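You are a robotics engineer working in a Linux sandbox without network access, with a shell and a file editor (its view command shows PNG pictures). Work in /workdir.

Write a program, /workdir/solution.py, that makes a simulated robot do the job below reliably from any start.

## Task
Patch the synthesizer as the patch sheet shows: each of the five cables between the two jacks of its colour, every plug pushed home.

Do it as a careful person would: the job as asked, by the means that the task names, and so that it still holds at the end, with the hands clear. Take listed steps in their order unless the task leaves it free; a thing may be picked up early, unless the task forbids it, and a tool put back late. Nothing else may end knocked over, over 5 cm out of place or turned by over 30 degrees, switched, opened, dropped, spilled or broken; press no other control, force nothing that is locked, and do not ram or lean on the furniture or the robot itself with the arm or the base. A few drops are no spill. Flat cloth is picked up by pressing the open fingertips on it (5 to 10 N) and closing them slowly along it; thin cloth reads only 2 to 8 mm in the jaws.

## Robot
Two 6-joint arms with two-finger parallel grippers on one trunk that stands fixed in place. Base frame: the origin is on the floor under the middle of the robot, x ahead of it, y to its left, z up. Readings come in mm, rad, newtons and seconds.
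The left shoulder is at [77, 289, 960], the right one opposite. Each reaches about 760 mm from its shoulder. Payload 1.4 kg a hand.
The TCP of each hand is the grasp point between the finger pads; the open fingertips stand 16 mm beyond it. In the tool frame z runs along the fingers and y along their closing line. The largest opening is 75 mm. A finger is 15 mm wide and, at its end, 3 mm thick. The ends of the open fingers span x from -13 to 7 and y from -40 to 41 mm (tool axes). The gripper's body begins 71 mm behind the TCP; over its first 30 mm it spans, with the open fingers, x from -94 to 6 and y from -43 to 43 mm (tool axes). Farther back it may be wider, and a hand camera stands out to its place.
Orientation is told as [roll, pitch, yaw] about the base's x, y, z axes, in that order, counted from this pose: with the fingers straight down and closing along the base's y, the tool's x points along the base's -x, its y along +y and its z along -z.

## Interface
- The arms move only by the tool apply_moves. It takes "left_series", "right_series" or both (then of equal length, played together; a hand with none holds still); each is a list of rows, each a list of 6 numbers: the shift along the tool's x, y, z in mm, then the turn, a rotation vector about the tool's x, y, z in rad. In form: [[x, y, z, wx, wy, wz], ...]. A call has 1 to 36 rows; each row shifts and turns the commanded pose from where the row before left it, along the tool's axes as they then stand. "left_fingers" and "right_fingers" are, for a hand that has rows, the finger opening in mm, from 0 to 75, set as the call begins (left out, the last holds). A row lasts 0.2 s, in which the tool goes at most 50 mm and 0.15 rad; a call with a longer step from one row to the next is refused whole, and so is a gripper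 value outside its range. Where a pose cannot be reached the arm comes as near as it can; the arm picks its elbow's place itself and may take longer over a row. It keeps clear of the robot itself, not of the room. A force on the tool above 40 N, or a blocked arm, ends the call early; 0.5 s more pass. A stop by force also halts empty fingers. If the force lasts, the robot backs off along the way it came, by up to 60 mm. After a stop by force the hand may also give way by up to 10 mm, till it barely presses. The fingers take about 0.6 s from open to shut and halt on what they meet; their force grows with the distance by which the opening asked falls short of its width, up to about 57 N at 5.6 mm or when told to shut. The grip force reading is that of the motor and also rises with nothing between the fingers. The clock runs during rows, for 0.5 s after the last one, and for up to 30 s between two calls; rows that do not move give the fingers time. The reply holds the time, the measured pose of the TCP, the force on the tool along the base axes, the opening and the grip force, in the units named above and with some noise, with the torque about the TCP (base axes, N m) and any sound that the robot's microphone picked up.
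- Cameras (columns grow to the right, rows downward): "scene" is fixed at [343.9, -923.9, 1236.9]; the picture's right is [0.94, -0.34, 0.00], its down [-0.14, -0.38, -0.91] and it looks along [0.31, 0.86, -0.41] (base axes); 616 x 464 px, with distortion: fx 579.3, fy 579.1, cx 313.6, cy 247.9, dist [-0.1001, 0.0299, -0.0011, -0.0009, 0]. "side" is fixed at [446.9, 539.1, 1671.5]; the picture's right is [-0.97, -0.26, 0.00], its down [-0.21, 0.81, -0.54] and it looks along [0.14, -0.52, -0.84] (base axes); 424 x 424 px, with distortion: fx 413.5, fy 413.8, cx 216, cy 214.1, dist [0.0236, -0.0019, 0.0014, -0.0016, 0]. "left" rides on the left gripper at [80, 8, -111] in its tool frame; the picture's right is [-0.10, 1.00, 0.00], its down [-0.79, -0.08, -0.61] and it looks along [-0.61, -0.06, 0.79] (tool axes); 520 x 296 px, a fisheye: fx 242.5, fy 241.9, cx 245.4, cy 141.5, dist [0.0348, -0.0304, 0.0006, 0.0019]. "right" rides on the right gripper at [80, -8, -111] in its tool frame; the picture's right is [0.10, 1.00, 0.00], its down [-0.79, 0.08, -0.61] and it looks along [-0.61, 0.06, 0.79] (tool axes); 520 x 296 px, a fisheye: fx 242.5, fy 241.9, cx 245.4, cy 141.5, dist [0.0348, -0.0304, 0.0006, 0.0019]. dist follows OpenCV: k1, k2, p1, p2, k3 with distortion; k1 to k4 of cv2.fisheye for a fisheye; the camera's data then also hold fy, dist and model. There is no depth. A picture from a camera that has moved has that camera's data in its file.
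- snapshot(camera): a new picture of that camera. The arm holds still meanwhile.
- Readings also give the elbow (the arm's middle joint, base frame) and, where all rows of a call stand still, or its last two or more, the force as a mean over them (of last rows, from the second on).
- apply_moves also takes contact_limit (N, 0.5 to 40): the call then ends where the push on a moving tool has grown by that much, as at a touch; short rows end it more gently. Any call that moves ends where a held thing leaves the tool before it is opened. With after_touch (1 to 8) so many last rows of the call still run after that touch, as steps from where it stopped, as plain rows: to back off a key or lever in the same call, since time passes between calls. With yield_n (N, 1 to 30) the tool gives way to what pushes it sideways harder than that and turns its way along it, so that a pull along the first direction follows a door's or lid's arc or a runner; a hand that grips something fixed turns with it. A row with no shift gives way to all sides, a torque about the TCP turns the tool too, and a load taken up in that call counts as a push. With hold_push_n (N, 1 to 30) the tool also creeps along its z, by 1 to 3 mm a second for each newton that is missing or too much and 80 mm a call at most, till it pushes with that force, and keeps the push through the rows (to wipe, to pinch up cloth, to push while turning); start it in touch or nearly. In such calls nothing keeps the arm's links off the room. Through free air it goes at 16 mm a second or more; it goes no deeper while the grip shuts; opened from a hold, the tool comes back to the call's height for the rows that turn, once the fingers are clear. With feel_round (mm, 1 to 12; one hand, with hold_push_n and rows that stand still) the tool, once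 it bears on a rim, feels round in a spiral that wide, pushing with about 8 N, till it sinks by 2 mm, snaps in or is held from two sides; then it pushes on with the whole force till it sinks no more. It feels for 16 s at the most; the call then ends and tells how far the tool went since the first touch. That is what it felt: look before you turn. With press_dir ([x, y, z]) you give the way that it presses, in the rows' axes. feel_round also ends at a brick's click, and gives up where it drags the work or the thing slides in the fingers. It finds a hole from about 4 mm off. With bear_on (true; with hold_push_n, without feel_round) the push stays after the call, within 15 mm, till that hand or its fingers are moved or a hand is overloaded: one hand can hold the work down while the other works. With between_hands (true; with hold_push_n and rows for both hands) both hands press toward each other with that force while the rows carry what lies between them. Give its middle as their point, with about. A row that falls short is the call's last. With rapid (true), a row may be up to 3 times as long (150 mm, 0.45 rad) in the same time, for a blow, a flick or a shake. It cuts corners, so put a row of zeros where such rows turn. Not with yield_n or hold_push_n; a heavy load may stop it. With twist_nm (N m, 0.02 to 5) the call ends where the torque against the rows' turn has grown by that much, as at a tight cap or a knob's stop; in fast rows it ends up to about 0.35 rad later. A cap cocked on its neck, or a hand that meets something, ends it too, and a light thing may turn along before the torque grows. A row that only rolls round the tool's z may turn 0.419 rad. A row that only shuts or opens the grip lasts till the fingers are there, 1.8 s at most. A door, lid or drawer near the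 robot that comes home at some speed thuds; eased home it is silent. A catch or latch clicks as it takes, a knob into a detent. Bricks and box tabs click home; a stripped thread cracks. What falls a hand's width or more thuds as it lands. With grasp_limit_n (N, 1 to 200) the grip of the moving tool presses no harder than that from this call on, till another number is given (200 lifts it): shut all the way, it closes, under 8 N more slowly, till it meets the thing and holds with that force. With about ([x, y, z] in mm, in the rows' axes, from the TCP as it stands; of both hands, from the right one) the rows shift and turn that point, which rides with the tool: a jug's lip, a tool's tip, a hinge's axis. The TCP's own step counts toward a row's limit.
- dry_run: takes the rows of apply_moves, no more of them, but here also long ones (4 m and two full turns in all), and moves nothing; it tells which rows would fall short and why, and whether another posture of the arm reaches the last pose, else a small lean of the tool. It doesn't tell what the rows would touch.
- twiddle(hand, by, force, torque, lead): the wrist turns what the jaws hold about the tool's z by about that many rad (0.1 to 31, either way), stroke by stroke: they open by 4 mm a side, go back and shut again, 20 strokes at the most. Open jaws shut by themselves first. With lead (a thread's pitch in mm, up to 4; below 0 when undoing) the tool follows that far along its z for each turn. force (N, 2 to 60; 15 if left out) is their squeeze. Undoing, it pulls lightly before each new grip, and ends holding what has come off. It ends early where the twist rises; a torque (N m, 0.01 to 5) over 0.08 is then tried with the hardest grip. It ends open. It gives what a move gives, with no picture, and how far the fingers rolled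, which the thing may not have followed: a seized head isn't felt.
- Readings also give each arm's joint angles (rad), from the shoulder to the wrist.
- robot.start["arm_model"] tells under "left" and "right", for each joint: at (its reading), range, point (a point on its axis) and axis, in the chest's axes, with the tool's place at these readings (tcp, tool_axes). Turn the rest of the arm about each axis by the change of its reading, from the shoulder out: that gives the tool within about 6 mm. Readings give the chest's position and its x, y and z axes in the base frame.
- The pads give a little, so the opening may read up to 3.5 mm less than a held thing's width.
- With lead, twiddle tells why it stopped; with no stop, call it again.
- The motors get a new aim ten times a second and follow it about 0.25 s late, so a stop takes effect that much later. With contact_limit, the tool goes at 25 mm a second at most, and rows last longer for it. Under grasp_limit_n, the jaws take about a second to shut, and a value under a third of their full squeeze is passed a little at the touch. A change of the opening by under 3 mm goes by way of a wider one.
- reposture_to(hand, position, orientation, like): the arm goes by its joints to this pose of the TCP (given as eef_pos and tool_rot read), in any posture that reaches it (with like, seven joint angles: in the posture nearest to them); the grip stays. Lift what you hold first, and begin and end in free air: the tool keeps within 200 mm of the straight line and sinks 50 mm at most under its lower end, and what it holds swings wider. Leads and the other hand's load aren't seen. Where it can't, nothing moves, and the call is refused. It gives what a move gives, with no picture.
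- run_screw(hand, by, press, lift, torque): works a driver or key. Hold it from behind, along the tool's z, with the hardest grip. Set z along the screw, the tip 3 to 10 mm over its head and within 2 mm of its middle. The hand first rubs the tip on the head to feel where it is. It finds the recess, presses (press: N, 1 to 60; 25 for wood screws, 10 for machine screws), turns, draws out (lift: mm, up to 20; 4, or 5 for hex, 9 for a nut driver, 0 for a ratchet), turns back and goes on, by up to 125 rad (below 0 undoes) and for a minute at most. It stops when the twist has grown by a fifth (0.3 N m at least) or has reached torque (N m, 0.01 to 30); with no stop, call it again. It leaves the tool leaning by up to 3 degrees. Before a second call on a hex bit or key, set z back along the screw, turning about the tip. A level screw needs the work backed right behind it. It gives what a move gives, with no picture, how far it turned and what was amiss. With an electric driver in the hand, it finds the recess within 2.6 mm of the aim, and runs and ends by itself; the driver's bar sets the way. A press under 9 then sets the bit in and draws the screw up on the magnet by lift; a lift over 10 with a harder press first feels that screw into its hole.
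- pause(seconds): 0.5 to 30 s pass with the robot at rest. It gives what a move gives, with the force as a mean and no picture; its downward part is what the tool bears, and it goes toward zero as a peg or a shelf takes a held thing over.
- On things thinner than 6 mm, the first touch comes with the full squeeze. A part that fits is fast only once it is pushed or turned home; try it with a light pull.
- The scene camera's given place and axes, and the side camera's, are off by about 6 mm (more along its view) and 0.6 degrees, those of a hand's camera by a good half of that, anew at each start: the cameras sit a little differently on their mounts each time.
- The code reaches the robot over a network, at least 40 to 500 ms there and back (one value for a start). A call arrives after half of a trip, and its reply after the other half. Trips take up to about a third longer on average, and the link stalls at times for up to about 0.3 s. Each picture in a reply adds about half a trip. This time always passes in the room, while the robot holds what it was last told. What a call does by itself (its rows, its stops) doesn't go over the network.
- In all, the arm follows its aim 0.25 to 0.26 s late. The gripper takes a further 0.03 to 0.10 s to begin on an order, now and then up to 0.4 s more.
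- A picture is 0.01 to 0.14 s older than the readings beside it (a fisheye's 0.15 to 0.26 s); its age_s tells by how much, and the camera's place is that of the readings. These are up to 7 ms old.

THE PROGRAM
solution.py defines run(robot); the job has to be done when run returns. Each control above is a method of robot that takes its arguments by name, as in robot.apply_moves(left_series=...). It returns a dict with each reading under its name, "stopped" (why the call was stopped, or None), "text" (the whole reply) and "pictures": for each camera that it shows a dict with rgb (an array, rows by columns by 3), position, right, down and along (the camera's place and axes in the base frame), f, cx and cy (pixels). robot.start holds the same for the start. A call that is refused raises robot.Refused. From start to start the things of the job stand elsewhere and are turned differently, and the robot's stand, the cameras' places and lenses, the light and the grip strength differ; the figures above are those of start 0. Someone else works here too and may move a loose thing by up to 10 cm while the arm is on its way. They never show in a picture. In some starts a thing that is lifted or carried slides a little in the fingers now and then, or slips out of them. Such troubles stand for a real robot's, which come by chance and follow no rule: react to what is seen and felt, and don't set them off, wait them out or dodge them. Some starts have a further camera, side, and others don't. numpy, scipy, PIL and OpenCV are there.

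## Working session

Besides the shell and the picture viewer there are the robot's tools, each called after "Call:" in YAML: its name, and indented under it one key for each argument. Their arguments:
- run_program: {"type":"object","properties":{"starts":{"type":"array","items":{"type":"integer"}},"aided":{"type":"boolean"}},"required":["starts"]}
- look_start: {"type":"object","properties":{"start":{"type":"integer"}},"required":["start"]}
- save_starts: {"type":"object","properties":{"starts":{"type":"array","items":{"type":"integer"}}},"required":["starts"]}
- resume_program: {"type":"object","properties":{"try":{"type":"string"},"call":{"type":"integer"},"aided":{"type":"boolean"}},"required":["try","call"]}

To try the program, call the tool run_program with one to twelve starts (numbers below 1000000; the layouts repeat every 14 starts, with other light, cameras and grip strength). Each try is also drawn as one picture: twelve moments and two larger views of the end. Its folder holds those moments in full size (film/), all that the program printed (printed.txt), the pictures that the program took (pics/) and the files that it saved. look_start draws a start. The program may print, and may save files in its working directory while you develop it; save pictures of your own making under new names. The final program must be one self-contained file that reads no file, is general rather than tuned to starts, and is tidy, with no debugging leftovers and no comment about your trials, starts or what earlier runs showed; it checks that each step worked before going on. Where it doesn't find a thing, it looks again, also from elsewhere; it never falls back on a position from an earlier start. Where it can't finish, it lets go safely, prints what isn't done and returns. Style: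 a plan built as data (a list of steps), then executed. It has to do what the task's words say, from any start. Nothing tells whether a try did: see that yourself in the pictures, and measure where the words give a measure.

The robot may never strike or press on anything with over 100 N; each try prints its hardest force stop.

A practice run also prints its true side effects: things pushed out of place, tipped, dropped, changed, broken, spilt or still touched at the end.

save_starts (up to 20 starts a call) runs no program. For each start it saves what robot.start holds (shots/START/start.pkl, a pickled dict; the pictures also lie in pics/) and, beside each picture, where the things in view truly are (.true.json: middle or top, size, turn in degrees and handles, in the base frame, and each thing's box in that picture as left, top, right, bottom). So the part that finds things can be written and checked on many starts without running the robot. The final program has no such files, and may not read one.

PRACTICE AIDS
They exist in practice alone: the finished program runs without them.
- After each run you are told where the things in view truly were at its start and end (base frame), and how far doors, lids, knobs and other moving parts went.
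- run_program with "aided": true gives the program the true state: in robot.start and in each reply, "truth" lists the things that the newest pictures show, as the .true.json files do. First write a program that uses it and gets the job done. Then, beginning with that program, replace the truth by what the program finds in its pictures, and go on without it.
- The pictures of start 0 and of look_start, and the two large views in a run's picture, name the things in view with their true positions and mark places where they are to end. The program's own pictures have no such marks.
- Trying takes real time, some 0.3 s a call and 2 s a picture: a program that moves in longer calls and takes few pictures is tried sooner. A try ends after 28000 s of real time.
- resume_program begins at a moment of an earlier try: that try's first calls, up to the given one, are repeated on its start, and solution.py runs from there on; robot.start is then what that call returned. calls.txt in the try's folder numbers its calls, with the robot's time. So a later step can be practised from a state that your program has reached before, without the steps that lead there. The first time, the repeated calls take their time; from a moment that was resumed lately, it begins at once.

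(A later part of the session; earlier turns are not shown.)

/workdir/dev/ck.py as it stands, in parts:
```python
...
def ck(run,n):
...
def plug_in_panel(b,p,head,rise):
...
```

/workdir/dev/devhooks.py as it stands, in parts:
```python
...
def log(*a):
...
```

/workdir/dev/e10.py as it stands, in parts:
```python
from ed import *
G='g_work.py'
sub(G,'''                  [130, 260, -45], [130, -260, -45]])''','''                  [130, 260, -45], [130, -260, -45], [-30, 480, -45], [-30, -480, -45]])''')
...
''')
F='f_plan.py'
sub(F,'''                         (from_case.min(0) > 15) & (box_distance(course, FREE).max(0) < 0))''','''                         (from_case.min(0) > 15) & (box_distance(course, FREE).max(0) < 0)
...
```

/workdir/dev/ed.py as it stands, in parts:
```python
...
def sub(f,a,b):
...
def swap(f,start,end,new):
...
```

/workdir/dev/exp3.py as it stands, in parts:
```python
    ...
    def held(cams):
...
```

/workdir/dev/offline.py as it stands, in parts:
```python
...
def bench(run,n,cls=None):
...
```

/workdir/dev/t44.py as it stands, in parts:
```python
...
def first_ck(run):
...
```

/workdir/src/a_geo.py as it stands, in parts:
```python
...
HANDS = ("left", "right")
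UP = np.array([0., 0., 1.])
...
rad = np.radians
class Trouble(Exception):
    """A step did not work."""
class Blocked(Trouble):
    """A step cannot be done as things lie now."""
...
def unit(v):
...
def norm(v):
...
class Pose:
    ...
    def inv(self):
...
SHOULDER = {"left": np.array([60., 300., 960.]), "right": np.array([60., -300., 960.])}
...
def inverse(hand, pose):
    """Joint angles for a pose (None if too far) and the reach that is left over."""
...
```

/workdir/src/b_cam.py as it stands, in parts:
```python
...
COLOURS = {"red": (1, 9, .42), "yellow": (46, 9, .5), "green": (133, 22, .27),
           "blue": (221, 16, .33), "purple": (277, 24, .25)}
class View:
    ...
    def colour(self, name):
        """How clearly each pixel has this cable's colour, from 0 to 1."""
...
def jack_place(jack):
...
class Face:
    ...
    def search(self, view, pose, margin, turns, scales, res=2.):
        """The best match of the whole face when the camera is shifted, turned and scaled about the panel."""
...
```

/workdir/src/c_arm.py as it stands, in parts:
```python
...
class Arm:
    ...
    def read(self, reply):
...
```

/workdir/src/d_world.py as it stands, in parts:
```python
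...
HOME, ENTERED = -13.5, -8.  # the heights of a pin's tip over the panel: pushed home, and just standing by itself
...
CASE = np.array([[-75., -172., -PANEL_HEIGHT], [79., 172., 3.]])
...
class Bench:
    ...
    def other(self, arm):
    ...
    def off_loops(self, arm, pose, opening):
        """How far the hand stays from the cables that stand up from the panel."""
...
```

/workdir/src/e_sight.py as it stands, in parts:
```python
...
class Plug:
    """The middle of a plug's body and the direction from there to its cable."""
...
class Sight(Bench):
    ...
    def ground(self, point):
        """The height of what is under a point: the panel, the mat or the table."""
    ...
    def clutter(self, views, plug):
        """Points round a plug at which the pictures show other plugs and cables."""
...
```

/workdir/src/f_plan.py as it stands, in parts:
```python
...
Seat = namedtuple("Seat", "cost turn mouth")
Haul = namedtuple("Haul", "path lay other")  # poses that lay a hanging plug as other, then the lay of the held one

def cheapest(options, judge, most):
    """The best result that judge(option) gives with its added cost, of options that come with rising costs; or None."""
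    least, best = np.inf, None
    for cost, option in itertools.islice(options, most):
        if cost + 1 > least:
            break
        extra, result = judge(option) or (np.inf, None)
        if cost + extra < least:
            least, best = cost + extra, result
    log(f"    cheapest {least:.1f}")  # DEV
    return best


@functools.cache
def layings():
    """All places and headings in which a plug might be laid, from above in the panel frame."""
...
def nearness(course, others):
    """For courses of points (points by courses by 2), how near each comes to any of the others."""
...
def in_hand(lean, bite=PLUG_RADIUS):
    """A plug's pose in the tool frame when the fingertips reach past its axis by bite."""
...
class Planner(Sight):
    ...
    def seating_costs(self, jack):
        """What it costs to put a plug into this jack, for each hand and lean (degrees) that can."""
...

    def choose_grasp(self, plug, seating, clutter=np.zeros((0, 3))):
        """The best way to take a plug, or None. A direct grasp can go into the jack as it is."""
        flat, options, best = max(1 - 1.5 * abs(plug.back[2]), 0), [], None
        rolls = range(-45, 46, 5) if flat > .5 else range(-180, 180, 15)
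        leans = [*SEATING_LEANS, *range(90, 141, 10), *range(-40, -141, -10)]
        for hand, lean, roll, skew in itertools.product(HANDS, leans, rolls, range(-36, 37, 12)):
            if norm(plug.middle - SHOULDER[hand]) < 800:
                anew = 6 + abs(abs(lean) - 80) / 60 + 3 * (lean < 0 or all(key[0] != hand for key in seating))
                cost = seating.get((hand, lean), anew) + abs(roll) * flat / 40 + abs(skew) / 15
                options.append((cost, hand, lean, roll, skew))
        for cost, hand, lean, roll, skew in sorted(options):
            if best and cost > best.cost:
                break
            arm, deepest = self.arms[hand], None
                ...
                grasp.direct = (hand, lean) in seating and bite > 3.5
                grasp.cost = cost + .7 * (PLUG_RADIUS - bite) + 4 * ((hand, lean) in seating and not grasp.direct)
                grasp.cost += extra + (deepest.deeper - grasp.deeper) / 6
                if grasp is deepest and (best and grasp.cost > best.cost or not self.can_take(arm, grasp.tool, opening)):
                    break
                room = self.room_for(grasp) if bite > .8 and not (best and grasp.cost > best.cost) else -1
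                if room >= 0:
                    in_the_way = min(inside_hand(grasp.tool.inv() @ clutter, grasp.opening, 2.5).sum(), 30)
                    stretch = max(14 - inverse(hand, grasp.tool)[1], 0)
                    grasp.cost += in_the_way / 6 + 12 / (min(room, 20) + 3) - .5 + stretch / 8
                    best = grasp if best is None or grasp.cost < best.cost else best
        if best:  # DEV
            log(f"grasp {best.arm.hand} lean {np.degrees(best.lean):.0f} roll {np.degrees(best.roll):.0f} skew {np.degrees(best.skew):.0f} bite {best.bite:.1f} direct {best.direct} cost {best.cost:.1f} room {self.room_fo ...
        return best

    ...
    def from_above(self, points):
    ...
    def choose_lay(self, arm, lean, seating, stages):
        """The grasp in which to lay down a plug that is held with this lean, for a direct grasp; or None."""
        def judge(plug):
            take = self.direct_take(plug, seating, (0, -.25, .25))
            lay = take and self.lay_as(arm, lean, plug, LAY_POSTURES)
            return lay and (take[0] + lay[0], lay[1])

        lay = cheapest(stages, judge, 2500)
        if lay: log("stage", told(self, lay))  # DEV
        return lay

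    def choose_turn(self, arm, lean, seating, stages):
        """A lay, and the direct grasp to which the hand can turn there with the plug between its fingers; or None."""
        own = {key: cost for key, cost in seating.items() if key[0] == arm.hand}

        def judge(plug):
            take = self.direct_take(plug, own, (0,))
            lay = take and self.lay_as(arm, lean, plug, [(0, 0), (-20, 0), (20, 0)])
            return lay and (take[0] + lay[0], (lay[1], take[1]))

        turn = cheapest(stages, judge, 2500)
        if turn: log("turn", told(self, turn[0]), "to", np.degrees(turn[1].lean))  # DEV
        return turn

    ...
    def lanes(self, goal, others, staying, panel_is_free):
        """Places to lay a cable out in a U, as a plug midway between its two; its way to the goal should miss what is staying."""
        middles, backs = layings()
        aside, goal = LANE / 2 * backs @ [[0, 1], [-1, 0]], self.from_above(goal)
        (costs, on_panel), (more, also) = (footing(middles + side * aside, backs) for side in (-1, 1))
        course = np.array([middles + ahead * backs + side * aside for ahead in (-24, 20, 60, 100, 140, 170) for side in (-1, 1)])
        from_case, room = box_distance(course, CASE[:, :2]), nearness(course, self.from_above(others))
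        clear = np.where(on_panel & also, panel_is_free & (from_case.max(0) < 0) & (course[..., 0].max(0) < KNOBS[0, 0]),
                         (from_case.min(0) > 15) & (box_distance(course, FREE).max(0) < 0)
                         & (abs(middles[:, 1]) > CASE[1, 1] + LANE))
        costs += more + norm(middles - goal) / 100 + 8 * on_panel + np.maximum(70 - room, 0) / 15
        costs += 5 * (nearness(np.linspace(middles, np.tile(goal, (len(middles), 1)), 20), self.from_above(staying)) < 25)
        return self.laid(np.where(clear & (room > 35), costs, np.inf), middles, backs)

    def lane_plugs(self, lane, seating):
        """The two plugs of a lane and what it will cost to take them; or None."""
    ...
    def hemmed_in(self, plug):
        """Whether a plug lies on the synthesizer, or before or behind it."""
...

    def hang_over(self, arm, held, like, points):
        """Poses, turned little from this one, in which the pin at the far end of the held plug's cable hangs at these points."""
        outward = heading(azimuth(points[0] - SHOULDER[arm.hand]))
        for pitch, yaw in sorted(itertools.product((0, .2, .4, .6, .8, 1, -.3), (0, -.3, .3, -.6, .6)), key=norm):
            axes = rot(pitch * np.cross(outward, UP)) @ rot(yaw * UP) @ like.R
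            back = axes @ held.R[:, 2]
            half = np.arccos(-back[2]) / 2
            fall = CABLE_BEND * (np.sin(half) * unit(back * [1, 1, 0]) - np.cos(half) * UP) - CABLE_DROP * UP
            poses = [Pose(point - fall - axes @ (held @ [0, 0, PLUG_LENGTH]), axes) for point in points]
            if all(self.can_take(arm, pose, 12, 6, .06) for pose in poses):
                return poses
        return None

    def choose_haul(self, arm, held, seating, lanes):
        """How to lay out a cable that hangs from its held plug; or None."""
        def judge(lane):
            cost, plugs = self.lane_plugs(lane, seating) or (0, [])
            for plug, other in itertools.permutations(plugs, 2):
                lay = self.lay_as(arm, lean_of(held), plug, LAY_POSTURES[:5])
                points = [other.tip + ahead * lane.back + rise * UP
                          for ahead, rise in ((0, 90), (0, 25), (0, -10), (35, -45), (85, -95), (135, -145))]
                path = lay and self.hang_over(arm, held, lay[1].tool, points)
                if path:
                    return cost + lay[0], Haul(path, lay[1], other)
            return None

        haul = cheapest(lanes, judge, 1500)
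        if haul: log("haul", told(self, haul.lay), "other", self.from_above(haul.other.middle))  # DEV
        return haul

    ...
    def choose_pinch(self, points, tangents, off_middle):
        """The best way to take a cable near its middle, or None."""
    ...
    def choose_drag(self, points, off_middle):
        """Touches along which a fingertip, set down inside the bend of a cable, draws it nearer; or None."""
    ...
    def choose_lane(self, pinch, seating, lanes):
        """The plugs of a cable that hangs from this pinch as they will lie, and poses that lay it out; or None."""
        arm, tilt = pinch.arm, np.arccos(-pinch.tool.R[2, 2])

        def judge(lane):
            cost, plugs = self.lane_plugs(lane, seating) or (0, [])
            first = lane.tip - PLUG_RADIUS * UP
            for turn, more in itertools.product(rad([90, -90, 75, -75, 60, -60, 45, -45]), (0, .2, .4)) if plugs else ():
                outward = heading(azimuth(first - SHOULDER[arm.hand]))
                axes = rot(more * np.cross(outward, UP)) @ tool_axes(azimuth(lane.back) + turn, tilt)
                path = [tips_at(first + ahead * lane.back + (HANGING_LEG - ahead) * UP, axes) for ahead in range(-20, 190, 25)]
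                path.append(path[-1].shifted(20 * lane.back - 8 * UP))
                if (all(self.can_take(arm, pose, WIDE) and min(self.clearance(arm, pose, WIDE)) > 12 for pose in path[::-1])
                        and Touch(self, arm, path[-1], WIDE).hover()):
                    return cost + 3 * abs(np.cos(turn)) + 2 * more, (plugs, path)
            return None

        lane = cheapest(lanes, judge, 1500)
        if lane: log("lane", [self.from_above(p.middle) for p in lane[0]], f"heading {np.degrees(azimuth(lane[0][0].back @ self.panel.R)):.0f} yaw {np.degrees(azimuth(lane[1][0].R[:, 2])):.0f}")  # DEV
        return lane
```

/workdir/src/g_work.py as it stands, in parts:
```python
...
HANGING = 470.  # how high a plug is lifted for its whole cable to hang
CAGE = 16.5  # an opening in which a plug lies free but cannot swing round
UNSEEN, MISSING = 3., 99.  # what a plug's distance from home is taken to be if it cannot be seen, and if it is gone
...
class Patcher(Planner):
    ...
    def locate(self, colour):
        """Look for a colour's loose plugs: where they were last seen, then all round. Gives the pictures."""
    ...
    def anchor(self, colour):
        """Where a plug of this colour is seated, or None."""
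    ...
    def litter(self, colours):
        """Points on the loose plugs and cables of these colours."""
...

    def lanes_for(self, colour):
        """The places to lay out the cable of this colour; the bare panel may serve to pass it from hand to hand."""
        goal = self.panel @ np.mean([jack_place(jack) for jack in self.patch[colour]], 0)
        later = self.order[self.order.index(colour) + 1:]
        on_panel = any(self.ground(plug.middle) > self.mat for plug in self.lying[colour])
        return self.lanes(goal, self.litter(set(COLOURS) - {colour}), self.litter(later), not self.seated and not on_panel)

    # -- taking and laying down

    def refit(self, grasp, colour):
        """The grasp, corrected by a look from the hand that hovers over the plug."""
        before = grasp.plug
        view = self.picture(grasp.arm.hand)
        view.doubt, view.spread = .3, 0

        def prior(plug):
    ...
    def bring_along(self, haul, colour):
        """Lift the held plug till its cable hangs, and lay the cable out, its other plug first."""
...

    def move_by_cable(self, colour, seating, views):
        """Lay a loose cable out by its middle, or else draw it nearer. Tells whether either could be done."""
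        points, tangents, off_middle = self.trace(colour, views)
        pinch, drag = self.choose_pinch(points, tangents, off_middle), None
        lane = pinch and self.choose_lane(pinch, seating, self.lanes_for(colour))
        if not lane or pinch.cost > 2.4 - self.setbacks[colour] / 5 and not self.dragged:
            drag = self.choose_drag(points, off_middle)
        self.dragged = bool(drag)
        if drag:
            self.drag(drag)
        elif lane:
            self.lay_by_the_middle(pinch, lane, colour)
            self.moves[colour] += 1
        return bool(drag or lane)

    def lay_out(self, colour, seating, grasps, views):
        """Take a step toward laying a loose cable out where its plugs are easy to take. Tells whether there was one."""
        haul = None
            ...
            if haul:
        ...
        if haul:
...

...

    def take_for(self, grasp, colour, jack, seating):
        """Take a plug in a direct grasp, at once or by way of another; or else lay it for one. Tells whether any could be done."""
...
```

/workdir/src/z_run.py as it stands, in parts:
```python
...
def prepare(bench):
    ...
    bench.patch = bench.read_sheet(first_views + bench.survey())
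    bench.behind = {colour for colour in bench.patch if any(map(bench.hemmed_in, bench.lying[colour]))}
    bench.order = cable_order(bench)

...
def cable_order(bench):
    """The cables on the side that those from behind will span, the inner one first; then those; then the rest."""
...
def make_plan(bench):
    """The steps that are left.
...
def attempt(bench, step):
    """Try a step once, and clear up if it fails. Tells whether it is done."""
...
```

```bash
cd /workdir/dev; cat > t47.py <<'EOF'
from t44 import *
import time
exec(open('/workdir/src/z_run.py').read(),lib.__dict__)
keep=('grasp','haul','turn','stage','pinch','lane','drag')
def L(*a):
    if str(a[0]).startswith(keep): print('     ',*a)
def load(run):
    b,path=ck(run,first_ck(run))
    b.hints=[];b.ear.time=0;b.ear.snaps=0;b.doubted=Counter();b.checked=False
    b.behind={c for c in b.patch if any(map(b.hemmed_in,b.lying[c]))};b.order=lib.cable_order(b)
    return b
if __name__=='__main__':
  lib.log=L
  for st in sys.argv[1:]:
    b=load(f'017_start{st}');print('== layout',int(st)%14,b.order,b.behind,{c:len(v) for c,v in b.lying.items()})
    plan=lib.make_plan(b);s=plan[0];seating=b.seating_costs(s.jack);t=time.time()
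    gs=[b.choose_grasp(p,seating) for p in b.lying['purple']]
    for g in sorted(filter(None,gs),key=lambda g:g.cost):
        h=b.choose_haul(g.arm,g.held,seating,b.lanes_for('purple'))
        if h: break
    print('   time',round(time.time()-t,1));t=time.time()
    pts=b.strewn['purple'];ends=[p.middle for p in b.lying['purple']]
    if not any(g and g.bite>2.3 for g in gs) and len(pts):
        d=cdist(pts,ends).min(1);tang=np.array([np.linalg.svd(pts[norm(pts-p)<20]-p)[2][0] for p in pts])
        pin=b.choose_pinch(pts,tang,max(d.max(),150)-d);lane=pin and b.choose_lane(pin,seating,b.lanes_for('purple'))
        if not pin: b.choose_drag(pts,max(d.max(),150)-d)
        print('   time',round(time.time()-t,1))
EOF
(python t47.py 14 15 17 18 19 20 > /tmp/a.txt 2>&1 &  python t47.py 21 22 23 24 25 26 > /tmp/b.txt 2>&1; wait); cut -c1-190 /tmp/a.txt /tmp/b.txt
```

```text
== layout 0 ['green', 'blue', 'purple', 'yellow', 'red'] {'purple'} {'red': 2, 'yellow': 2, 'green': 2, 'blue': 2, 'purple': 2}
      grasp right lean 130 roll -30 skew 0 bite 1.8 direct False cost 11.4 room 6.7 open 28.0 deeper 0.0 clutter 0/0
      grasp right lean 140 roll -30 skew -24 bite 2.0 direct False cost 12.6 room 11.4 open 32.0 deeper 0.0 clutter 0/0
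      haul right at [  -0.5 -510.3  -51.5] heading -30 rise 0 roll 0 lean 130 room 36 other [  34.5 -449.7]
   time 3.7
      pinch left at [183.2 104.4 -51.5] tilt 52 yaw -40 cost 3.2 room 6
      lane [array([-32.1, 470.2]), array([-13.9, 537.8])] heading -15 yaw 70
   time 5.1
== layout 1 ['purple', 'red', 'yellow', 'green', 'blue'] {'red', 'purple', 'yellow'} {'red': 2, 'yellow': 2, 'green': 2, 'blue': 2, 'purple': 2}
      grasp right lean 140 roll -25 skew -24 bite 2.7 direct False cost 11.8 room 12.5 open 32.0 deeper 0.0 clutter 0/0
      grasp right lean 140 roll -10 skew -24 bite 4.8 direct False cost 10.6 room 5.7 open 32.0 deeper 0.0 clutter 0/0
      haul right at [ -12.1 -513.8  -51.5] heading -15 rise 0 roll 0 lean 140 room 12 other [   6.1 -446.2]
   time 5.0
== layout 3 ['green', 'blue', 'purple', 'yellow', 'red'] {'purple'} {'red': 2, 'yellow': 2, 'green': 2, 'blue': 1, 'purple': 2}
      grasp right lean 120 roll -30 skew 0 bite 2.3 direct False cost 10.6 room 7.2 open 28.0 deeper 0.0 clutter 0/0
      grasp right lean 140 roll -30 skew -24 bite 1.8 direct False cost 12.6 room 12.1 open 32.0 deeper 0.0 clutter 0/0
      haul right at [  -0.5 -510.3  -51.5] heading -30 rise 0 roll 0 lean 120 room 42 other [  34.5 -449.7]
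   time 3.4
== layout 4 ['green', 'blue', 'purple', 'yellow', 'red'] {'purple'} {'red': 1, 'yellow': 2, 'green': 2, 'blue': 2, 'purple': 2}
      grasp right lean 130 roll -25 skew 0 bite 4.3 direct False cost 9.6 room 11.8 open 28.0 deeper 0.0 clutter 0/0
      grasp right lean 140 roll -20 skew -36 bite 3.3 direct False cost 11.9 room 17.7 open 34.0 deeper 0.0 clutter 0/0
      haul right at [  -0.5 -510.3  -51.5] heading -30 rise 0 roll 0 lean 130 room 36 other [  34.5 -449.7]
   time 3.1
== layout 5 ['yellow', 'red', 'blue', 'green', 'purple'] set() {'red': 1, 'yellow': 2, 'green': 0, 'blue': 0, 'purple': 0}
   time 0.0
Traceback (most recent call last):
  File "/workdir/dev/t47.py", line 24, in <module>
    d=cdist(pts,ends).min(1);tang=np.array([np.linalg.svd(pts[norm(pts-p)<20]-p)[2][0] for p in pts])
      ~~~~~^^^^^^^^^^
ValueError: XB must be a 2-dimensional array.
== layout 7 ['green', 'blue', 'purple', 'yellow', 'red'] {'purple'} {'red': 1, 'yellow': 2, 'green': 2, 'blue': 1, 'purple': 1}
      grasp right lean 140 roll -25 skew 0 bite 6.0 direct False cost 7.9 room 8.5 open 28.0 deeper 0.6 clutter 0/0
      haul right at [ -12.1 -513.8  -51.5] heading -15 rise 0 roll 0 lean 140 room 12 other [   6.1 -446.2]
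   time 2.4
== layout 8 ['green', 'blue', 'purple', 'yellow', 'red'] {'purple'} {'red': 2, 'yellow': 2, 'green': 2, 'blue': 2, 'purple': 2}
      grasp right lean 110 roll 0 skew 0 bite 6.0 direct False cost 6.5 room 38.7 open 28.0 deeper 0.2 clutter 0/0
      grasp left lean 70 roll -25 skew 24 bite 4.1 direct True cost 5.4 room 10.1 open 32.0 deeper 0.0 clutter 0/0
      haul left at [ 12.  -48.   10.6] heading 90 rise 20 roll 0 lean 70 room 33 other [-58. -48.]
   time 2.9
== layout 9 ['green', 'blue', 'purple', 'yellow', 'red'] {'purple'} {'red': 2, 'yellow': 2, 'green': 2, 'blue': 1, 'purple': 2}
      grasp right lean 120 roll -30 skew 0 bite 2.6 direct False cost 10.6 room 6.2 open 28.0 deeper 0.0 clutter 0/0
      grasp right lean 140 roll -30 skew -24 bite 1.8 direct False cost 12.6 room 12.1 open 32.0 deeper 0.0 clutter 0/0
      haul right at [  -0.5 -510.3  -51.5] heading -30 rise 0 roll 0 lean 120 room 42 other [  34.5 -449.7]
   time 3.2
== layout 10 ['green', 'blue', 'purple', 'yellow', 'red'] {'purple'} {'red': 1, 'yellow': 2, 'green': 2, 'blue': 1, 'purple': 2}
      grasp right lean 140 roll -35 skew 0 bite 2.0 direct False cost 13.8 room 1.2 open 28.0 deeper 0.0 clutter 0/0
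      grasp right lean 140 roll -40 skew -24 bite 0.8 direct False cost 15.1 room 6.6 open 32.0 deeper 0.0 clutter 0/0
      haul right at [ -12.1 -513.8  -51.5] heading -15 rise 0 roll 0 lean 140 room 12 other [   6.1 -446.2]
   time 4.9
      pinch left at [188.  103.9 -51.5] tilt 48 yaw -41 cost 2.4 room 17
      lane [array([-72.1, 470.2]), array([-53.9, 537.8])] heading -15 yaw 78
   time 5.0
== layout 11 ['green', 'blue', 'purple', 'yellow', 'red'] {'purple'} {'red': 2, 'yellow': 2, 'green': 2, 'blue': 2, 'purple': 2}
      grasp right lean 110 roll -35 skew 0 bite 1.3 direct False cost 10.8 room 23.4 open 28.0 deeper 0.0 clutter 0/0
      grasp right lean 110 roll -25 skew 0 bite 3.6 direct False cost 9.1 room 10.9 open 28.0 deeper 0.0 clutter 0/0
      haul right at [ -32.1 -513.8  -51.5] heading -15 rise 0 roll 0 lean 110 room 46 other [ -13.9 -446.2]
   time 2.3
== layout 12 ['green', 'blue', 'purple', 'yellow', 'red'] {'purple'} {'red': 2, 'yellow': 2, 'green': 2, 'blue': 2, 'purple': 2}
      grasp left lean -40 roll 0 skew 0 bite 6.0 direct False cost 10.5 room 5.9 open 28.0 deeper 0.2 clutter 0/0
      grasp right lean 70 roll -15 skew 12 bite 4.0 direct True cost 6.6 room 1.5 open 30.0 deeper 0.0 clutter 0/0
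      haul right at [ 12.  -48.   10.6] heading 90 rise 20 roll 0 lean 70 room 33 other [-58. -48.]
   time 2.1
```

```bash
cd /workdir/dev; cat > t48.py <<'EOF'
from t47 import *
def L2(*a):
    if str(a[0]).strip().startswith(keep+('cheapest',)): print('     ',*a)
lib.log=L2
for st in sys.argv[1:]:
    b=load(f'017_start{st}');print('== layout',int(st)%14, 'shoulders',[b.from_above(SHOULDER[h]) for h in HANDS])
    seating=b.seating_costs(('IN',5));print(sorted(seating));print(sorted(b.seating_costs(('OUT',2))))
    goal=b.panel@[-23,-48,0]
    for hand in HANDS:
        for lean in (70,110):
            t=time.time();print(hand,lean)
            lanes=b.lanes(goal,b.litter(['red','yellow','green','blue']),b.litter(['red','yellow']),False)
            b.choose_haul(b.arms[hand],in_hand(rad(lean)),seating,lanes);print('   time',round(time.time()-t,1))
EOF
(python t48.py 22 > /tmp/a.txt 2>&1 &  python t48.py 26 > /tmp/b.txt 2>&1; wait); cut -c1-220 /tmp/a.txt /tmp/b.txt
```

```text
== layout 8 shoulders [array([-428.5, -140.5]), array([  -9.1, -569.6])]
[('left', 45), ('left', 50), ('left', 55), ('left', 60), ('left', 65), ('left', 70), ('left', 75), ('left', 80), ('right', 45), ('right', 50), ('right', 55), ('right', 60), ('right', 65), ('right', 70), ('right', 75)]
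[('left', 45), ('left', 50), ('left', 55), ('left', 60), ('left', 65), ('left', 70), ('left', 75), ('left', 80), ('right', 45), ('right', 50), ('right', 55), ('right', 60), ('right', 65), ('right', 70), ('right', 75), ('
left 70
          cheapest inf
   time 2.3
left 110
          cheapest inf
   time 2.4
right 70
          cheapest inf
   time 2.4
right 110
          cheapest inf
   time 2.3
== layout 12 shoulders [array([-10.5, 568.5]), array([-434.3,  143.7])]
[('left', 55), ('left', 60), ('left', 65), ('left', 70), ('left', 75), ('left', 80), ('right', 45), ('right', 50), ('right', 55), ('right', 60), ('right', 65), ('right', 70), ('right', 75), ('right', 80)]
[('left', 45), ('left', 50), ('left', 55), ('left', 60), ('left', 65), ('left', 70), ('left', 75), ('left', 80), ('right', 45), ('right', 50), ('right', 55), ('right', 60), ('right', 65), ('right', 70), ('right', 75), ('
left 70
          cheapest inf
   time 2.6
left 110
          cheapest inf
   time 2.7
right 70
          cheapest inf
   time 2.7
right 110
          cheapest inf
   time 2.6
```

Call:
look_start:
  start: 26

```text
t: 0.0
left_eef_pos: [257.2, 90.0, 1016.3]
left_tool_rot: [-0.007, 0.003, -0.004]
left_ft_force: [0.5, 0.1, 0.4]
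left_ft_torque: [-0.01, -0.03, -0.03]
left_gripper_width: 75.1
left_grip_force: 0.0
left_joint angles: [0.714, 0.192, 0.0, 1.471, 1.478, 1.564, 0.71]
left_elbow: [113.0, 254.1, 1218.9]
right_eef_pos: [249.1, -477.8, 1024.9]
right_tool_rot: [-0.01, 0.002, -0.004]
right_ft_force: [-0.4, -0.7, 0.1]
right_ft_torque: [-0.03, -0.01, 0.02]
right_gripper_width: 75.1
right_grip_force: 0.1
right_joint angles: [-0.646, 0.089, 0.0, 1.555, 1.494, 1.581, -0.642]
right_elbow: [95.0, -326.0, 1222.9]
chest position: [0.1, 0.1, 959.9]
chest axes: [[1.0, 0.0002, 0.0], [-0.0002, 1.0, 0.0], [0.0, 0.0, 1.0]]
pictures: runs/018_start26/pics/000_scene.png, runs/018_start26/pics/000_right.png, runs/018_start26/pics/000_left.png, runs/018_start26/pics/000_side.png
```

View /workdir/runs/018_start26/pics/000_side.png

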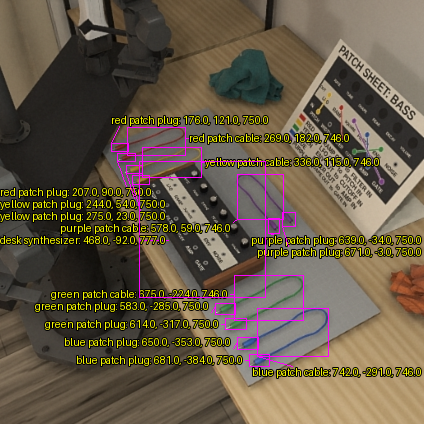

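View /workdir/runs/018_start26/pics/000_scene.png

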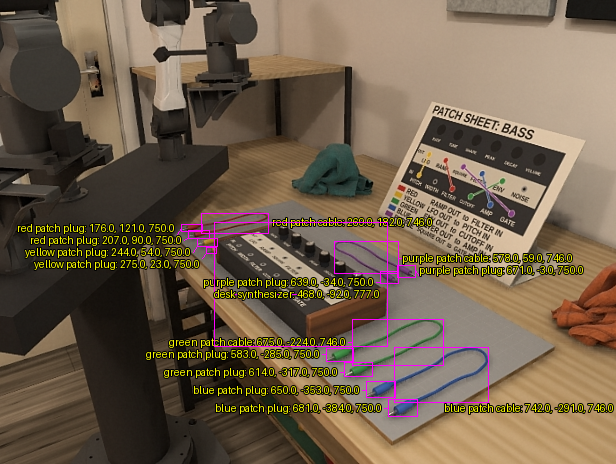

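```bash
cd /workdir; python - <<'EOF'
import glob,re
for f in sorted(glob.glob('runs/01[2-7]*/log.txt')):
    L=open(f).read().splitlines();gs=[]
    for i,l in enumerate(L):
        if '=====' in l: gs=[]
        if l.startswith('grasp') or ' grasp ' in l[:20]: gs.append(l)
        if 'refit by' in l and gs:
            nxt=[x for x in L[i:i+40]]
            out='?'
            for x in nxt:
                if 'TROUBLE' in x: out=x[x.index('TROUBLE'):][:60];break
                if 'INHAND' in x: out='ok '+x[x.index('lean'):][:40];break
                if '=====' in x: break
            m=[re.search(r'(\w+) lean (-?\d+) roll (-?\d+) skew (-?\d+) bite ([\d.]+)',g).groups() for g in gs]
            if min(float(x[4]) for x in m)<3.4 and (max(float(x[4]) for x in m)<4.5): print(f[5:16],m,out)
EOF
```

```text
015_start0/ [('right', '130', '-20', '-12', '3.6'), ('right', '130', '-35', '-12', '1.2')] ok lean 128.2 ERR [ 4.2  2.8 -0.6]
015_start10 [('right', '120', '-30', '0', '1.6'), ('right', '140', '-30', '-24', '1.5')] TROUBLE the plug's body is not in the jaws (they read 0.0 mm
015_start10 [('right', '120', '-30', '0', '2.1'), ('right', '140', '-30', '-24', '2.1')] TROUBLE the plug's body is not in the jaws (they read 0.0 mm
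015_start10 [('right', '140', '-35', '-12', '0.9'), ('right', '120', '-30', '0', '2.0')] TROUBLE the right arm was stopped: stopped in row 7 (right h
015_start11 [('right', '-80', '-25', '0', '2.7'), ('right', '-80', '-35', '0', '1.1')] ok lean -78.1 ERR [-0.1 -4.5 -0.8]
015_start2/ [('right', '-100', '-25', '0', '2.3'), ('right', '120', '-35', '0', '1.0')] ok lean -100.1 ERR [-1.4  0.7 -2.5]
015_start6/ [('right', '-80', '-40', '0', '1.3'), ('right', '130', '-20', '-12', '2.6')] ok lean 129.4 ERR [3.8 0.2 2.2]
017_start15 [('right', '120', '-25', '0', '3.3'), ('right', '-80', '-40', '0', '3.5')] ok lean 122.9 ERR [-0.1 -0.5 -0.3]
017_start17 [('right', '140', '-15', '-24', '4.1'), ('right', '130', '-35', '-24', '1.4')] TROUBLE the plug's body is not in the jaws (they read 0.0 mm
017_start17 [('right', '120', '-35', '0', '3.7'), ('right', '140', '-35', '-24', '1.1')] TROUBLE the plug's body is not in the jaws (they read 0.0 mm
017_start17 [('right', '140', '-45', '0', '4.1'), ('right', '110', '-35', '0', '1.1')] ok lean 110.1 ERR [4.8 5.2 2.1]
017_start23 [('right', '140', '-35', '-12', '1.9')] ok lean 134.0 ERR [ 4.9  2.5 -0.8]
017_start24 [('right', '-100', '35', '0', '2.4')] ok lean -94.5 ERR [ 3.4 -0.5 -7.9]
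```

```bash
cd /workdir; cat > dev/e11.py <<'EOF'
from ed import *
G='g_work.py';F='f_plan.py';Z='z_run.py'
sub(F,'Haul = namedtuple("Haul", "path lay other")  # poses that lay a hanging plug as other, then the lay of the held one',
      'Haul = namedtuple("Haul", "path lay other cost", defaults=[0])  # the path lays a hanging plug as other; then comes the held one')
sub(F,'''    """The best result that judge(option) gives with its added cost, of options that come with rising costs; or None."""''',
      '''    """The least cost and its result, or None, for options that come with rising costs; judge gives an added cost and a result."""''')
sub(F,'''  # DEV
    return best


@functools.cache''','''  # DEV
    return least, best


@functools.cache''')
sub(F,'lay = cheapest(stages, judge, 2500)','_, lay = cheapest(stages, judge, 2500)')
sub(F,'turn = cheapest(stages, judge, 2500)','_, turn = cheapest(stages, judge, 2500)')
sub(F,'lane = cheapest(lanes, judge, 1500)','_, lane = cheapest(lanes, judge, 1500)')
sub(F,'haul = cheapest(lanes, judge, 1500)','cost, haul = cheapest(lanes, judge, 1500)')
sub(F,'''self.from_above(haul.other.middle))  # DEV
        return haul''','''self.from_above(haul.other.middle), f"cost {cost:.1f}")  # DEV
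        return haul and haul._replace(cost=cost)''')
sub(F,'costs += 5 * (nearness(np.linspace','costs += 10 * (nearness(np.linspace')
sub(F,'def choose_grasp(self, plug, seating, clutter=np.zeros((0, 3))):','def choose_grasp(self, plug, seating, clutter, hands=HANDS):')
sub(F,'itertools.product(HANDS, leans, rolls, range(-36, 37, 12))','itertools.product(hands, leans, rolls, range(-36, 37, 12))')
sub(F,'''                    stretch = max(14 - inverse(hand, grasp.tool)[1], 0)
                    grasp.cost += in_the_way / 6 + 12 / (min(room, 20) + 3) - .5 + stretch / 8
''','''                    stretch = max(14 - inverse(hand, grasp.tool)[1], 0)
                    in_loops = max(-5 - self.off_loops(arm, grasp.tool, grasp.opening), 0)
                    grasp.cost += in_the_way / 6 + 12 / (min(room, 20) + 3) - .5 + stretch / 8 + in_loops / 15
''')
sub(F,'''    def hang_over(''','''    def lies_behind(self, plug):
        return self.hemmed_in(plug) and self.from_above(plug.middle)[0] > CASE[1, 0]

    def hang_over(''')
swap(G,'    def lanes_for(self, colour):','    # -- taking and laying down','''    def lanes_for(self, colour, panel_too=False):
        """The places to lay out the cable of this colour."""
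        goal = self.panel @ np.mean([jack_place(jack) for jack in self.patch[colour]], 0)
        later = self.order[self.order.index(colour) + 1:]
        return self.lanes(goal, self.litter(set(COLOURS) - {colour}), self.litter(later), panel_too)

''')
sub(G,'def move_by_cable(self, colour, seating, views):','def move_by_cable(self, colour, seating, views, panel_too):')
sub(G,'self.choose_lane(pinch, seating, self.lanes_for(colour))','self.choose_lane(pinch, seating, self.lanes_for(colour, panel_too))')
swap(G,'    def lay_out(self','    def take_for(','''    def lay_out(self, colour, seating, views, panel_too=False):
        """Take a step toward laying a loose cable out where its plugs are easy to take. Tells whether there was one."""
        ways = []
        for plug, hand in itertools.product(self.lying[colour], HANDS):
            grasp = self.choose_grasp(plug, {}, self.clutter(views, plug), [hand])
            haul = grasp and self.choose_haul(grasp.arm, grasp.held, seating, self.lanes_for(colour, panel_too))
            ways += [(grasp, haul)] if haul else []
        grasp, haul = min(ways, key=lambda way: way[0].cost + way[1].cost / 2, default=(None, None))
        sure = haul and grasp.bite > SURE_BITE and self.setbacks[colour] % 3 < 2
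        if not sure and self.move_by_cable(colour, seating, views, panel_too):
            return True
        if haul:
            self.take(grasp, colour)
            self.bring_along(haul, colour)
            self.moves[colour] += 1
        return bool(haul)

    def bring_out(self, colour, jack):
        """One try at getting a cable out from behind the synthesizer; the bare panel may serve to pass it from hand to hand.

        Tells whether it lies beside the synthesizer, or has to wait for room there.
        """
        seating = self.seating_costs(jack)
        if any(self.lane_plugs(lane, seating) for _, lane in itertools.islice(self.lanes_for(colour), 800)):
            views = self.locate(colour)
            if any(map(self.hemmed_in, self.lying[colour])):
                if not self.lay_out(colour, seating, views, all(self.ground(plug.middle) <= self.mat for plug in self.lying[colour])):
                    raise Trouble(f"no hand gets at the {colour} cable")
                return False
        self.behind.remove(colour)
        return True

    def fetch(self, colour, jack):
        """Take a plug so that it can go into the jack, or else make that easier. Tells whether a plug is held."""
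        views, seating, place = self.locate(colour), self.seating_costs(jack), self.panel @ jack_place(jack)
        for plug, own in itertools.product(self.lying[colour], self.patch[colour]):
            if plug.back[2] > .8 and norm(self.panel.inv() @ plug.tip - jack_place(own) - ENTERED * UP) < 10:
                self.seated[own] = colour
                return False
        grasps = [self.choose_grasp(plug, seating, self.clutter(views, plug)) for plug in self.lying[colour]]
        grasp = min(filter(None, grasps), key=lambda g: g.cost + norm(g.point - place) / 12, default=None)
        loose = self.anchor(colour) is None
        awkward = not grasp or grasp.bite < SURE_BITE or any(map(self.lies_behind, self.lying[colour]))
        ways = [lambda: grasp and self.take_for(grasp, colour, jack, seating), lambda: loose and self.lay_out(colour, seating, views)]
        if any(way() for way in (ways[::-1] if awkward and self.moves[colour] < 3 else ways)):
            return self.holder is not None
        if loose or self.setbacks[colour] < 2:
            raise Blocked(f"no hand gets at a {colour} plug")
        self.unplug(colour, seating)
        return False

''')
sub(G,'CAGE = 16.5','SURE_BITE = 2.3  # how far past a plug\'s axis the fingertips should reach\nCAGE = 16.5')
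sub(Z,'''    bench.behind = {colour for colour in bench.patch if any(map(bench.hemmed_in, bench.lying[colour]))}
''','''    bench.behind = {colour for colour in bench.patch if all(map(bench.lies_behind, bench.lying[colour]))}
''')
EOF
cd dev; python e11.py; cat > t49.py <<'EOF'
from t47 import *
lib.log=L
NONE=np.zeros((0,3))
def nominal(b):
    ys=dict(yellow=(218,262),red=(313,357),green=(-218,-262),blue=(-313,-357))
    for c,v in ys.items(): b.lying[c]=[plug_in_panel(b,[-53,y,-45.5],0,0) for y in v]
    b.lying['purple']=[plug_in_panel(b,[x,-78,-45.5],90,0) for x in (165,209)]
    b.behind={'purple'};b.order=lib.cable_order(b)
def sim(b):
    b.clutter=lambda v,p:NONE
    b.locate=lambda c:[]
    def take(g,c):
        b.holder=g.arm;b.lying[c]=[p for p in b.lying[c] if p is not g.plug];b.strewn.pop(c,None);print('    TAKE',g.arm.hand,b.from_above(g.plug.middle),f'lean {np.degrees(g.lean):.0f} bite {g.bite:.1f}')
    def along(h,c): b.lying[c]=[Plug(h.lay.plug.middle*[1,1,0]+[0,0,h.other.middle[2]],h.other.back),h.other];b.holder=None
    def lay(l,c): b.lying[c].append(Plug([*l.plug.middle[:2],b.ground(l.plug.middle)+6],l.plug.back*[1,1,0]));b.holder=None
    def trace(c,v):
        pts=b.strewn.get(c,NONE);ends=[p.middle for p in b.lying[c]]
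        if not len(pts): return pts,pts,np.zeros(0)
        d=cdist(pts,ends).min(1);return pts,np.array([np.linalg.svd(pts[norm(pts-p)<20]-p)[2][0] for p in pts]),max(d.max(),150)-d
    def middle(p,l,c): b.lying[c]=l[0];b.strewn.pop(c,None)
    def insert(c,j):
        b.seated[j]=c;b.holder=None;b.ear.snaps+=1;b.ear.home+=1;J=b.panel@jack_place(j)
        for i,p in enumerate(b.lying[c]):
            w=(p.middle-J)*[1,1,0]
            if norm(w)>290:
                m=J+unit(w)*290;m[2]=b.ground(m)+6;b.lying[c][i]=Plug(m,unit(p.back*.5-unit(w)))
    b.take=take;b.bring_along=along;b.lay=lay;b.trace=trace;b.lay_by_the_middle=middle;b.insert=insert
    b.change_grasp=lambda l,t,c:None;b.drag=lambda p:None;b.recover=lambda c,j:None
    def unplug(c,s): raise Blocked('unplug')
    b.unplug=unplug
    for n in range(22):
        s=lib.make_plan(b)[0]
        if s.jack is None: break
        t=time.time();print('  ',s.text);lib.attempt(b,s)
        if time.time()-t>6: print('    time',round(time.time()-t))
if __name__=='__main__':
  for st in sys.argv[1:]:
    b=load(f'017_start{st}');print('== layout',int(st)%14);nominal(b);sim(b)
EOF
(python t49.py 22 24 > /tmp/a.txt 2>&1 &  python t49.py 26 > /tmp/b.txt 2>&1; wait); cat /tmp/a.txt /tmp/b.txt | grep -v '^ *grasp' | cut -c1-170
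```

```text
/workdir/src/f_plan.py:222: RuntimeWarning: invalid value encountered in multiply
  costs += on_panel * np.where(on_nut, np.inf, 1 if caged else 4)
== layout 8
   the purple cable out from behind the synthesizer
   a green plug into OUT jack 5
    TAKE left [ -53. -218.] lean 70 bite 6.0
   a blue plug into IN jack 5
    TAKE right [ -53. -313.] lean 65 bite 6.0
   a blue plug into OUT jack 4
    TAKE left [ -53. -357.] lean 65 bite 6.0
   a green plug into IN jack 4
    TAKE left [ -53. -262.] lean 70 bite 6.0
   a purple plug into IN jack 6
      haul left at [  37.  -277.   -45.5] heading -0 rise 0 roll 0 lean 140 room 17 other [  37. -347.] cost 5.1
      haul right at [  39.5 -366.3  -45.5] heading -30 rise 0 roll 0 lean 110 room 46 other [  74.5 -305.7] cost 5.1
      haul left at [  32.3 -311.3  -41. ] heading 45 rise -20 roll 0 lean -100 room 52 other [  81.7 -360.7] cost 6.0
      haul right at [  39.5 -366.3  -45.5] heading -30 rise 0 roll 0 lean 110 room 46 other [  74.5 -305.7] cost 5.1
    TAKE right [165. -78.] lean 110 bite 6.0
    time 15
   a purple plug into IN jack 6
    TAKE right [  74.5 -305.7] lean 60 bite 6.0
   a purple plug into OUT jack 3
    TAKE right [  39.5 -366.3] lean 65 bite 6.0
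   a yellow plug into OUT jack 1
      haul left at [  57.  -277.   -45.5] heading -0 rise 0 roll 0 lean 130 room 36 other [  57. -347.] cost 7.6
      haul left at [  37.  -277.   -45.5] heading -0 rise 0 roll 0 lean 110 room 46 other [  37. -347.] cost 7.6
    TAKE left [-53. 262.] lean 110 bite 6.0
    time 23
   a yellow plug into OUT jack 1
    TAKE right [  37. -277.] lean 75 bite 6.0
   a yellow plug into IN jack 1
    TAKE left [  22.9 -169.1] lean 75 bite 6.0
   a red plug into OUT jack 2
      haul left at [  57.  -277.   -45.5] heading -0 rise 0 roll 0 lean 130 room 36 other [  57. -347.] cost 6.2
      haul left at [  37.  -277.   -45.5] heading -0 rise 0 roll 0 lean 140 room 17 other [  37. -347.] cost 6.2
    TAKE left [-53. 313.] lean 130 bite 6.0
    time 14
   a red plug into IN jack 3
    TAKE right [  57. -277.] lean 65 bite 6.0
   a red plug into OUT jack 2
      turn left at [ -3. 216. -41.] heading 150 rise -20 roll 0 lean 100 room 13 to 59.99999999999999
    TAKE left [  31.6 -255.4] lean 100 bite 6.0
    time 10
== layout 10
   the purple cable out from behind the synthesizer
      haul right at [  -0.5 -510.3  -51.5] heading -30 rise 0 roll 0 lean 130 room 36 other [  34.5 -449.7] cost 9.2
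      pinch left at [188.  103.9 -51.5] tilt 48 yaw -41 cost 2.4 room 17
      lane [array([-72.1, 470.2]), array([-53.9, 537.8])] heading -15 yaw 78
    time 10
   the purple cable out from behind the synthesizer
   a green plug into OUT jack 5
    TAKE right [ -53. -218.] lean 75 bite 4.5
   a blue plug into IN jack 5
    TAKE right [ -53. -313.] lean 75 bite 6.0
   a blue plug into OUT jack 4
    TAKE right [ -53. -357.] lean 75 bite 6.0
   a green plug into IN jack 4
    TAKE right [ -53. -262.] lean 75 bite 6.0
   a purple plug into OUT jack 3
    TAKE left [-72.1 470.2] lean 75 bite 6.0
   a purple plug into IN jack 6
    TAKE left [-30.3 312.4] lean 75 bite 6.0
   a yellow plug into OUT jack 1
    TAKE left [-53. 218.] lean 75 bite 6.0
   a yellow plug into IN jack 1
    TAKE left [-53. 262.] lean 75 bite 6.0
   a red plug into OUT jack 2
    TAKE left [-53. 313.] lean 75 bite 6.0
   a red plug into IN jack 3
    TAKE left [-53. 357.] lean 75 bite 6.0
== layout 12
   the purple cable out from behind the synthesizer
      haul right at [ 12.  -48.   10.6] heading 90 rise 20 roll 0 lean -50 room 31 other [-58. -48.] cost 8.9
      haul right at [ 12.  -48.   10.6] heading 90 rise 20 roll 0 lean 80 room 27 other [-58. -48.] cost 8.9
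    TAKE right [165. -78.] lean -50 bite 3.1
    time 11
   the purple cable out from behind the synthesizer
the purple cable out from behind the synthesizer: no hand gets at the purple cable
    time 13
   the purple cable out from behind the synthesizer
the purple cable out from behind the synthesizer: no hand gets at the purple cable
    time 14
   the purple cable out from behind the synthesizer
the purple cable out from behind the synthesizer: no hand gets at the purple cable
    time 14
   the purple cable out from behind the synthesizer
the purple cable out from behind the synthesizer: no hand gets at the purple cable
    time 14
   the purple cable out from behind the synthesizer
the purple cable out from behind the synthesizer: no hand gets at the purple cable
    time 13
   the purple cable out from behind the synthesizer
the purple cable out from behind the synthesizer: no hand gets at the purple cable
    time 13
   the purple cable out from behind the synthesizer
the purple cable out from behind the synthesizer: no hand gets at the purple cable
    time 13
   the purple cable out from behind the synthesizer
the purple cable out from behind the synthesizer: no hand gets at the purple cable
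    time 14
   the purple cable out from behind the synthesizer
the purple cable out from behind the synthesizer: no hand gets at the purple cable
    time 14
   the purple cable out from behind the synthesizer
the purple cable out from behind the synthesizer: no hand gets at the purple cable
    time 14
   the purple cable out from behind the synthesizer
the purple cable out from behind the synthesizer: no hand gets at the purple cable
    time 14
   the purple cable out from behind the synthesizer
the purple cable out from behind the synthesizer: no hand gets at the purple cable
    time 13
   the purple cable out from behind the synthesizer
the purple cable out from behind the synthesizer: no hand gets at the purple cable
    time 14
   the purple cable out from behind the synthesizer
the purple cable out from behind the synthesizer: no hand gets at the purple cable
    time 13
   the purple cable out from behind the synthesizer
the purple cable out from behind the synthesizer: no hand gets at the purple cable
    time 13
   the purple cable out from behind the synthesizer
the purple cable out from behind the synthesizer: no hand gets at the purple cable
    time 13
   the purple cable out from behind the synthesizer
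the purple cable out from behind the synthesizer: no hand gets at the purple cable
    time 13
   the purple cable out from behind the synthesizer
the purple cable out from behind the synthesizer: no hand gets at the purple cable
    time 13
   the purple cable out from behind the synthesizer
the purple cable out from behind the synthesizer: no hand gets at the purple cable
    time 13
   the purple cable out from behind the synthesizer
the purple cable out from behind the synthesizer: no hand gets at the purple cable
    time 13
   the purple cable out from behind the synthesizer
the purple cable out from behind the synthesizer: no hand gets at the purple cable
    time 13
```

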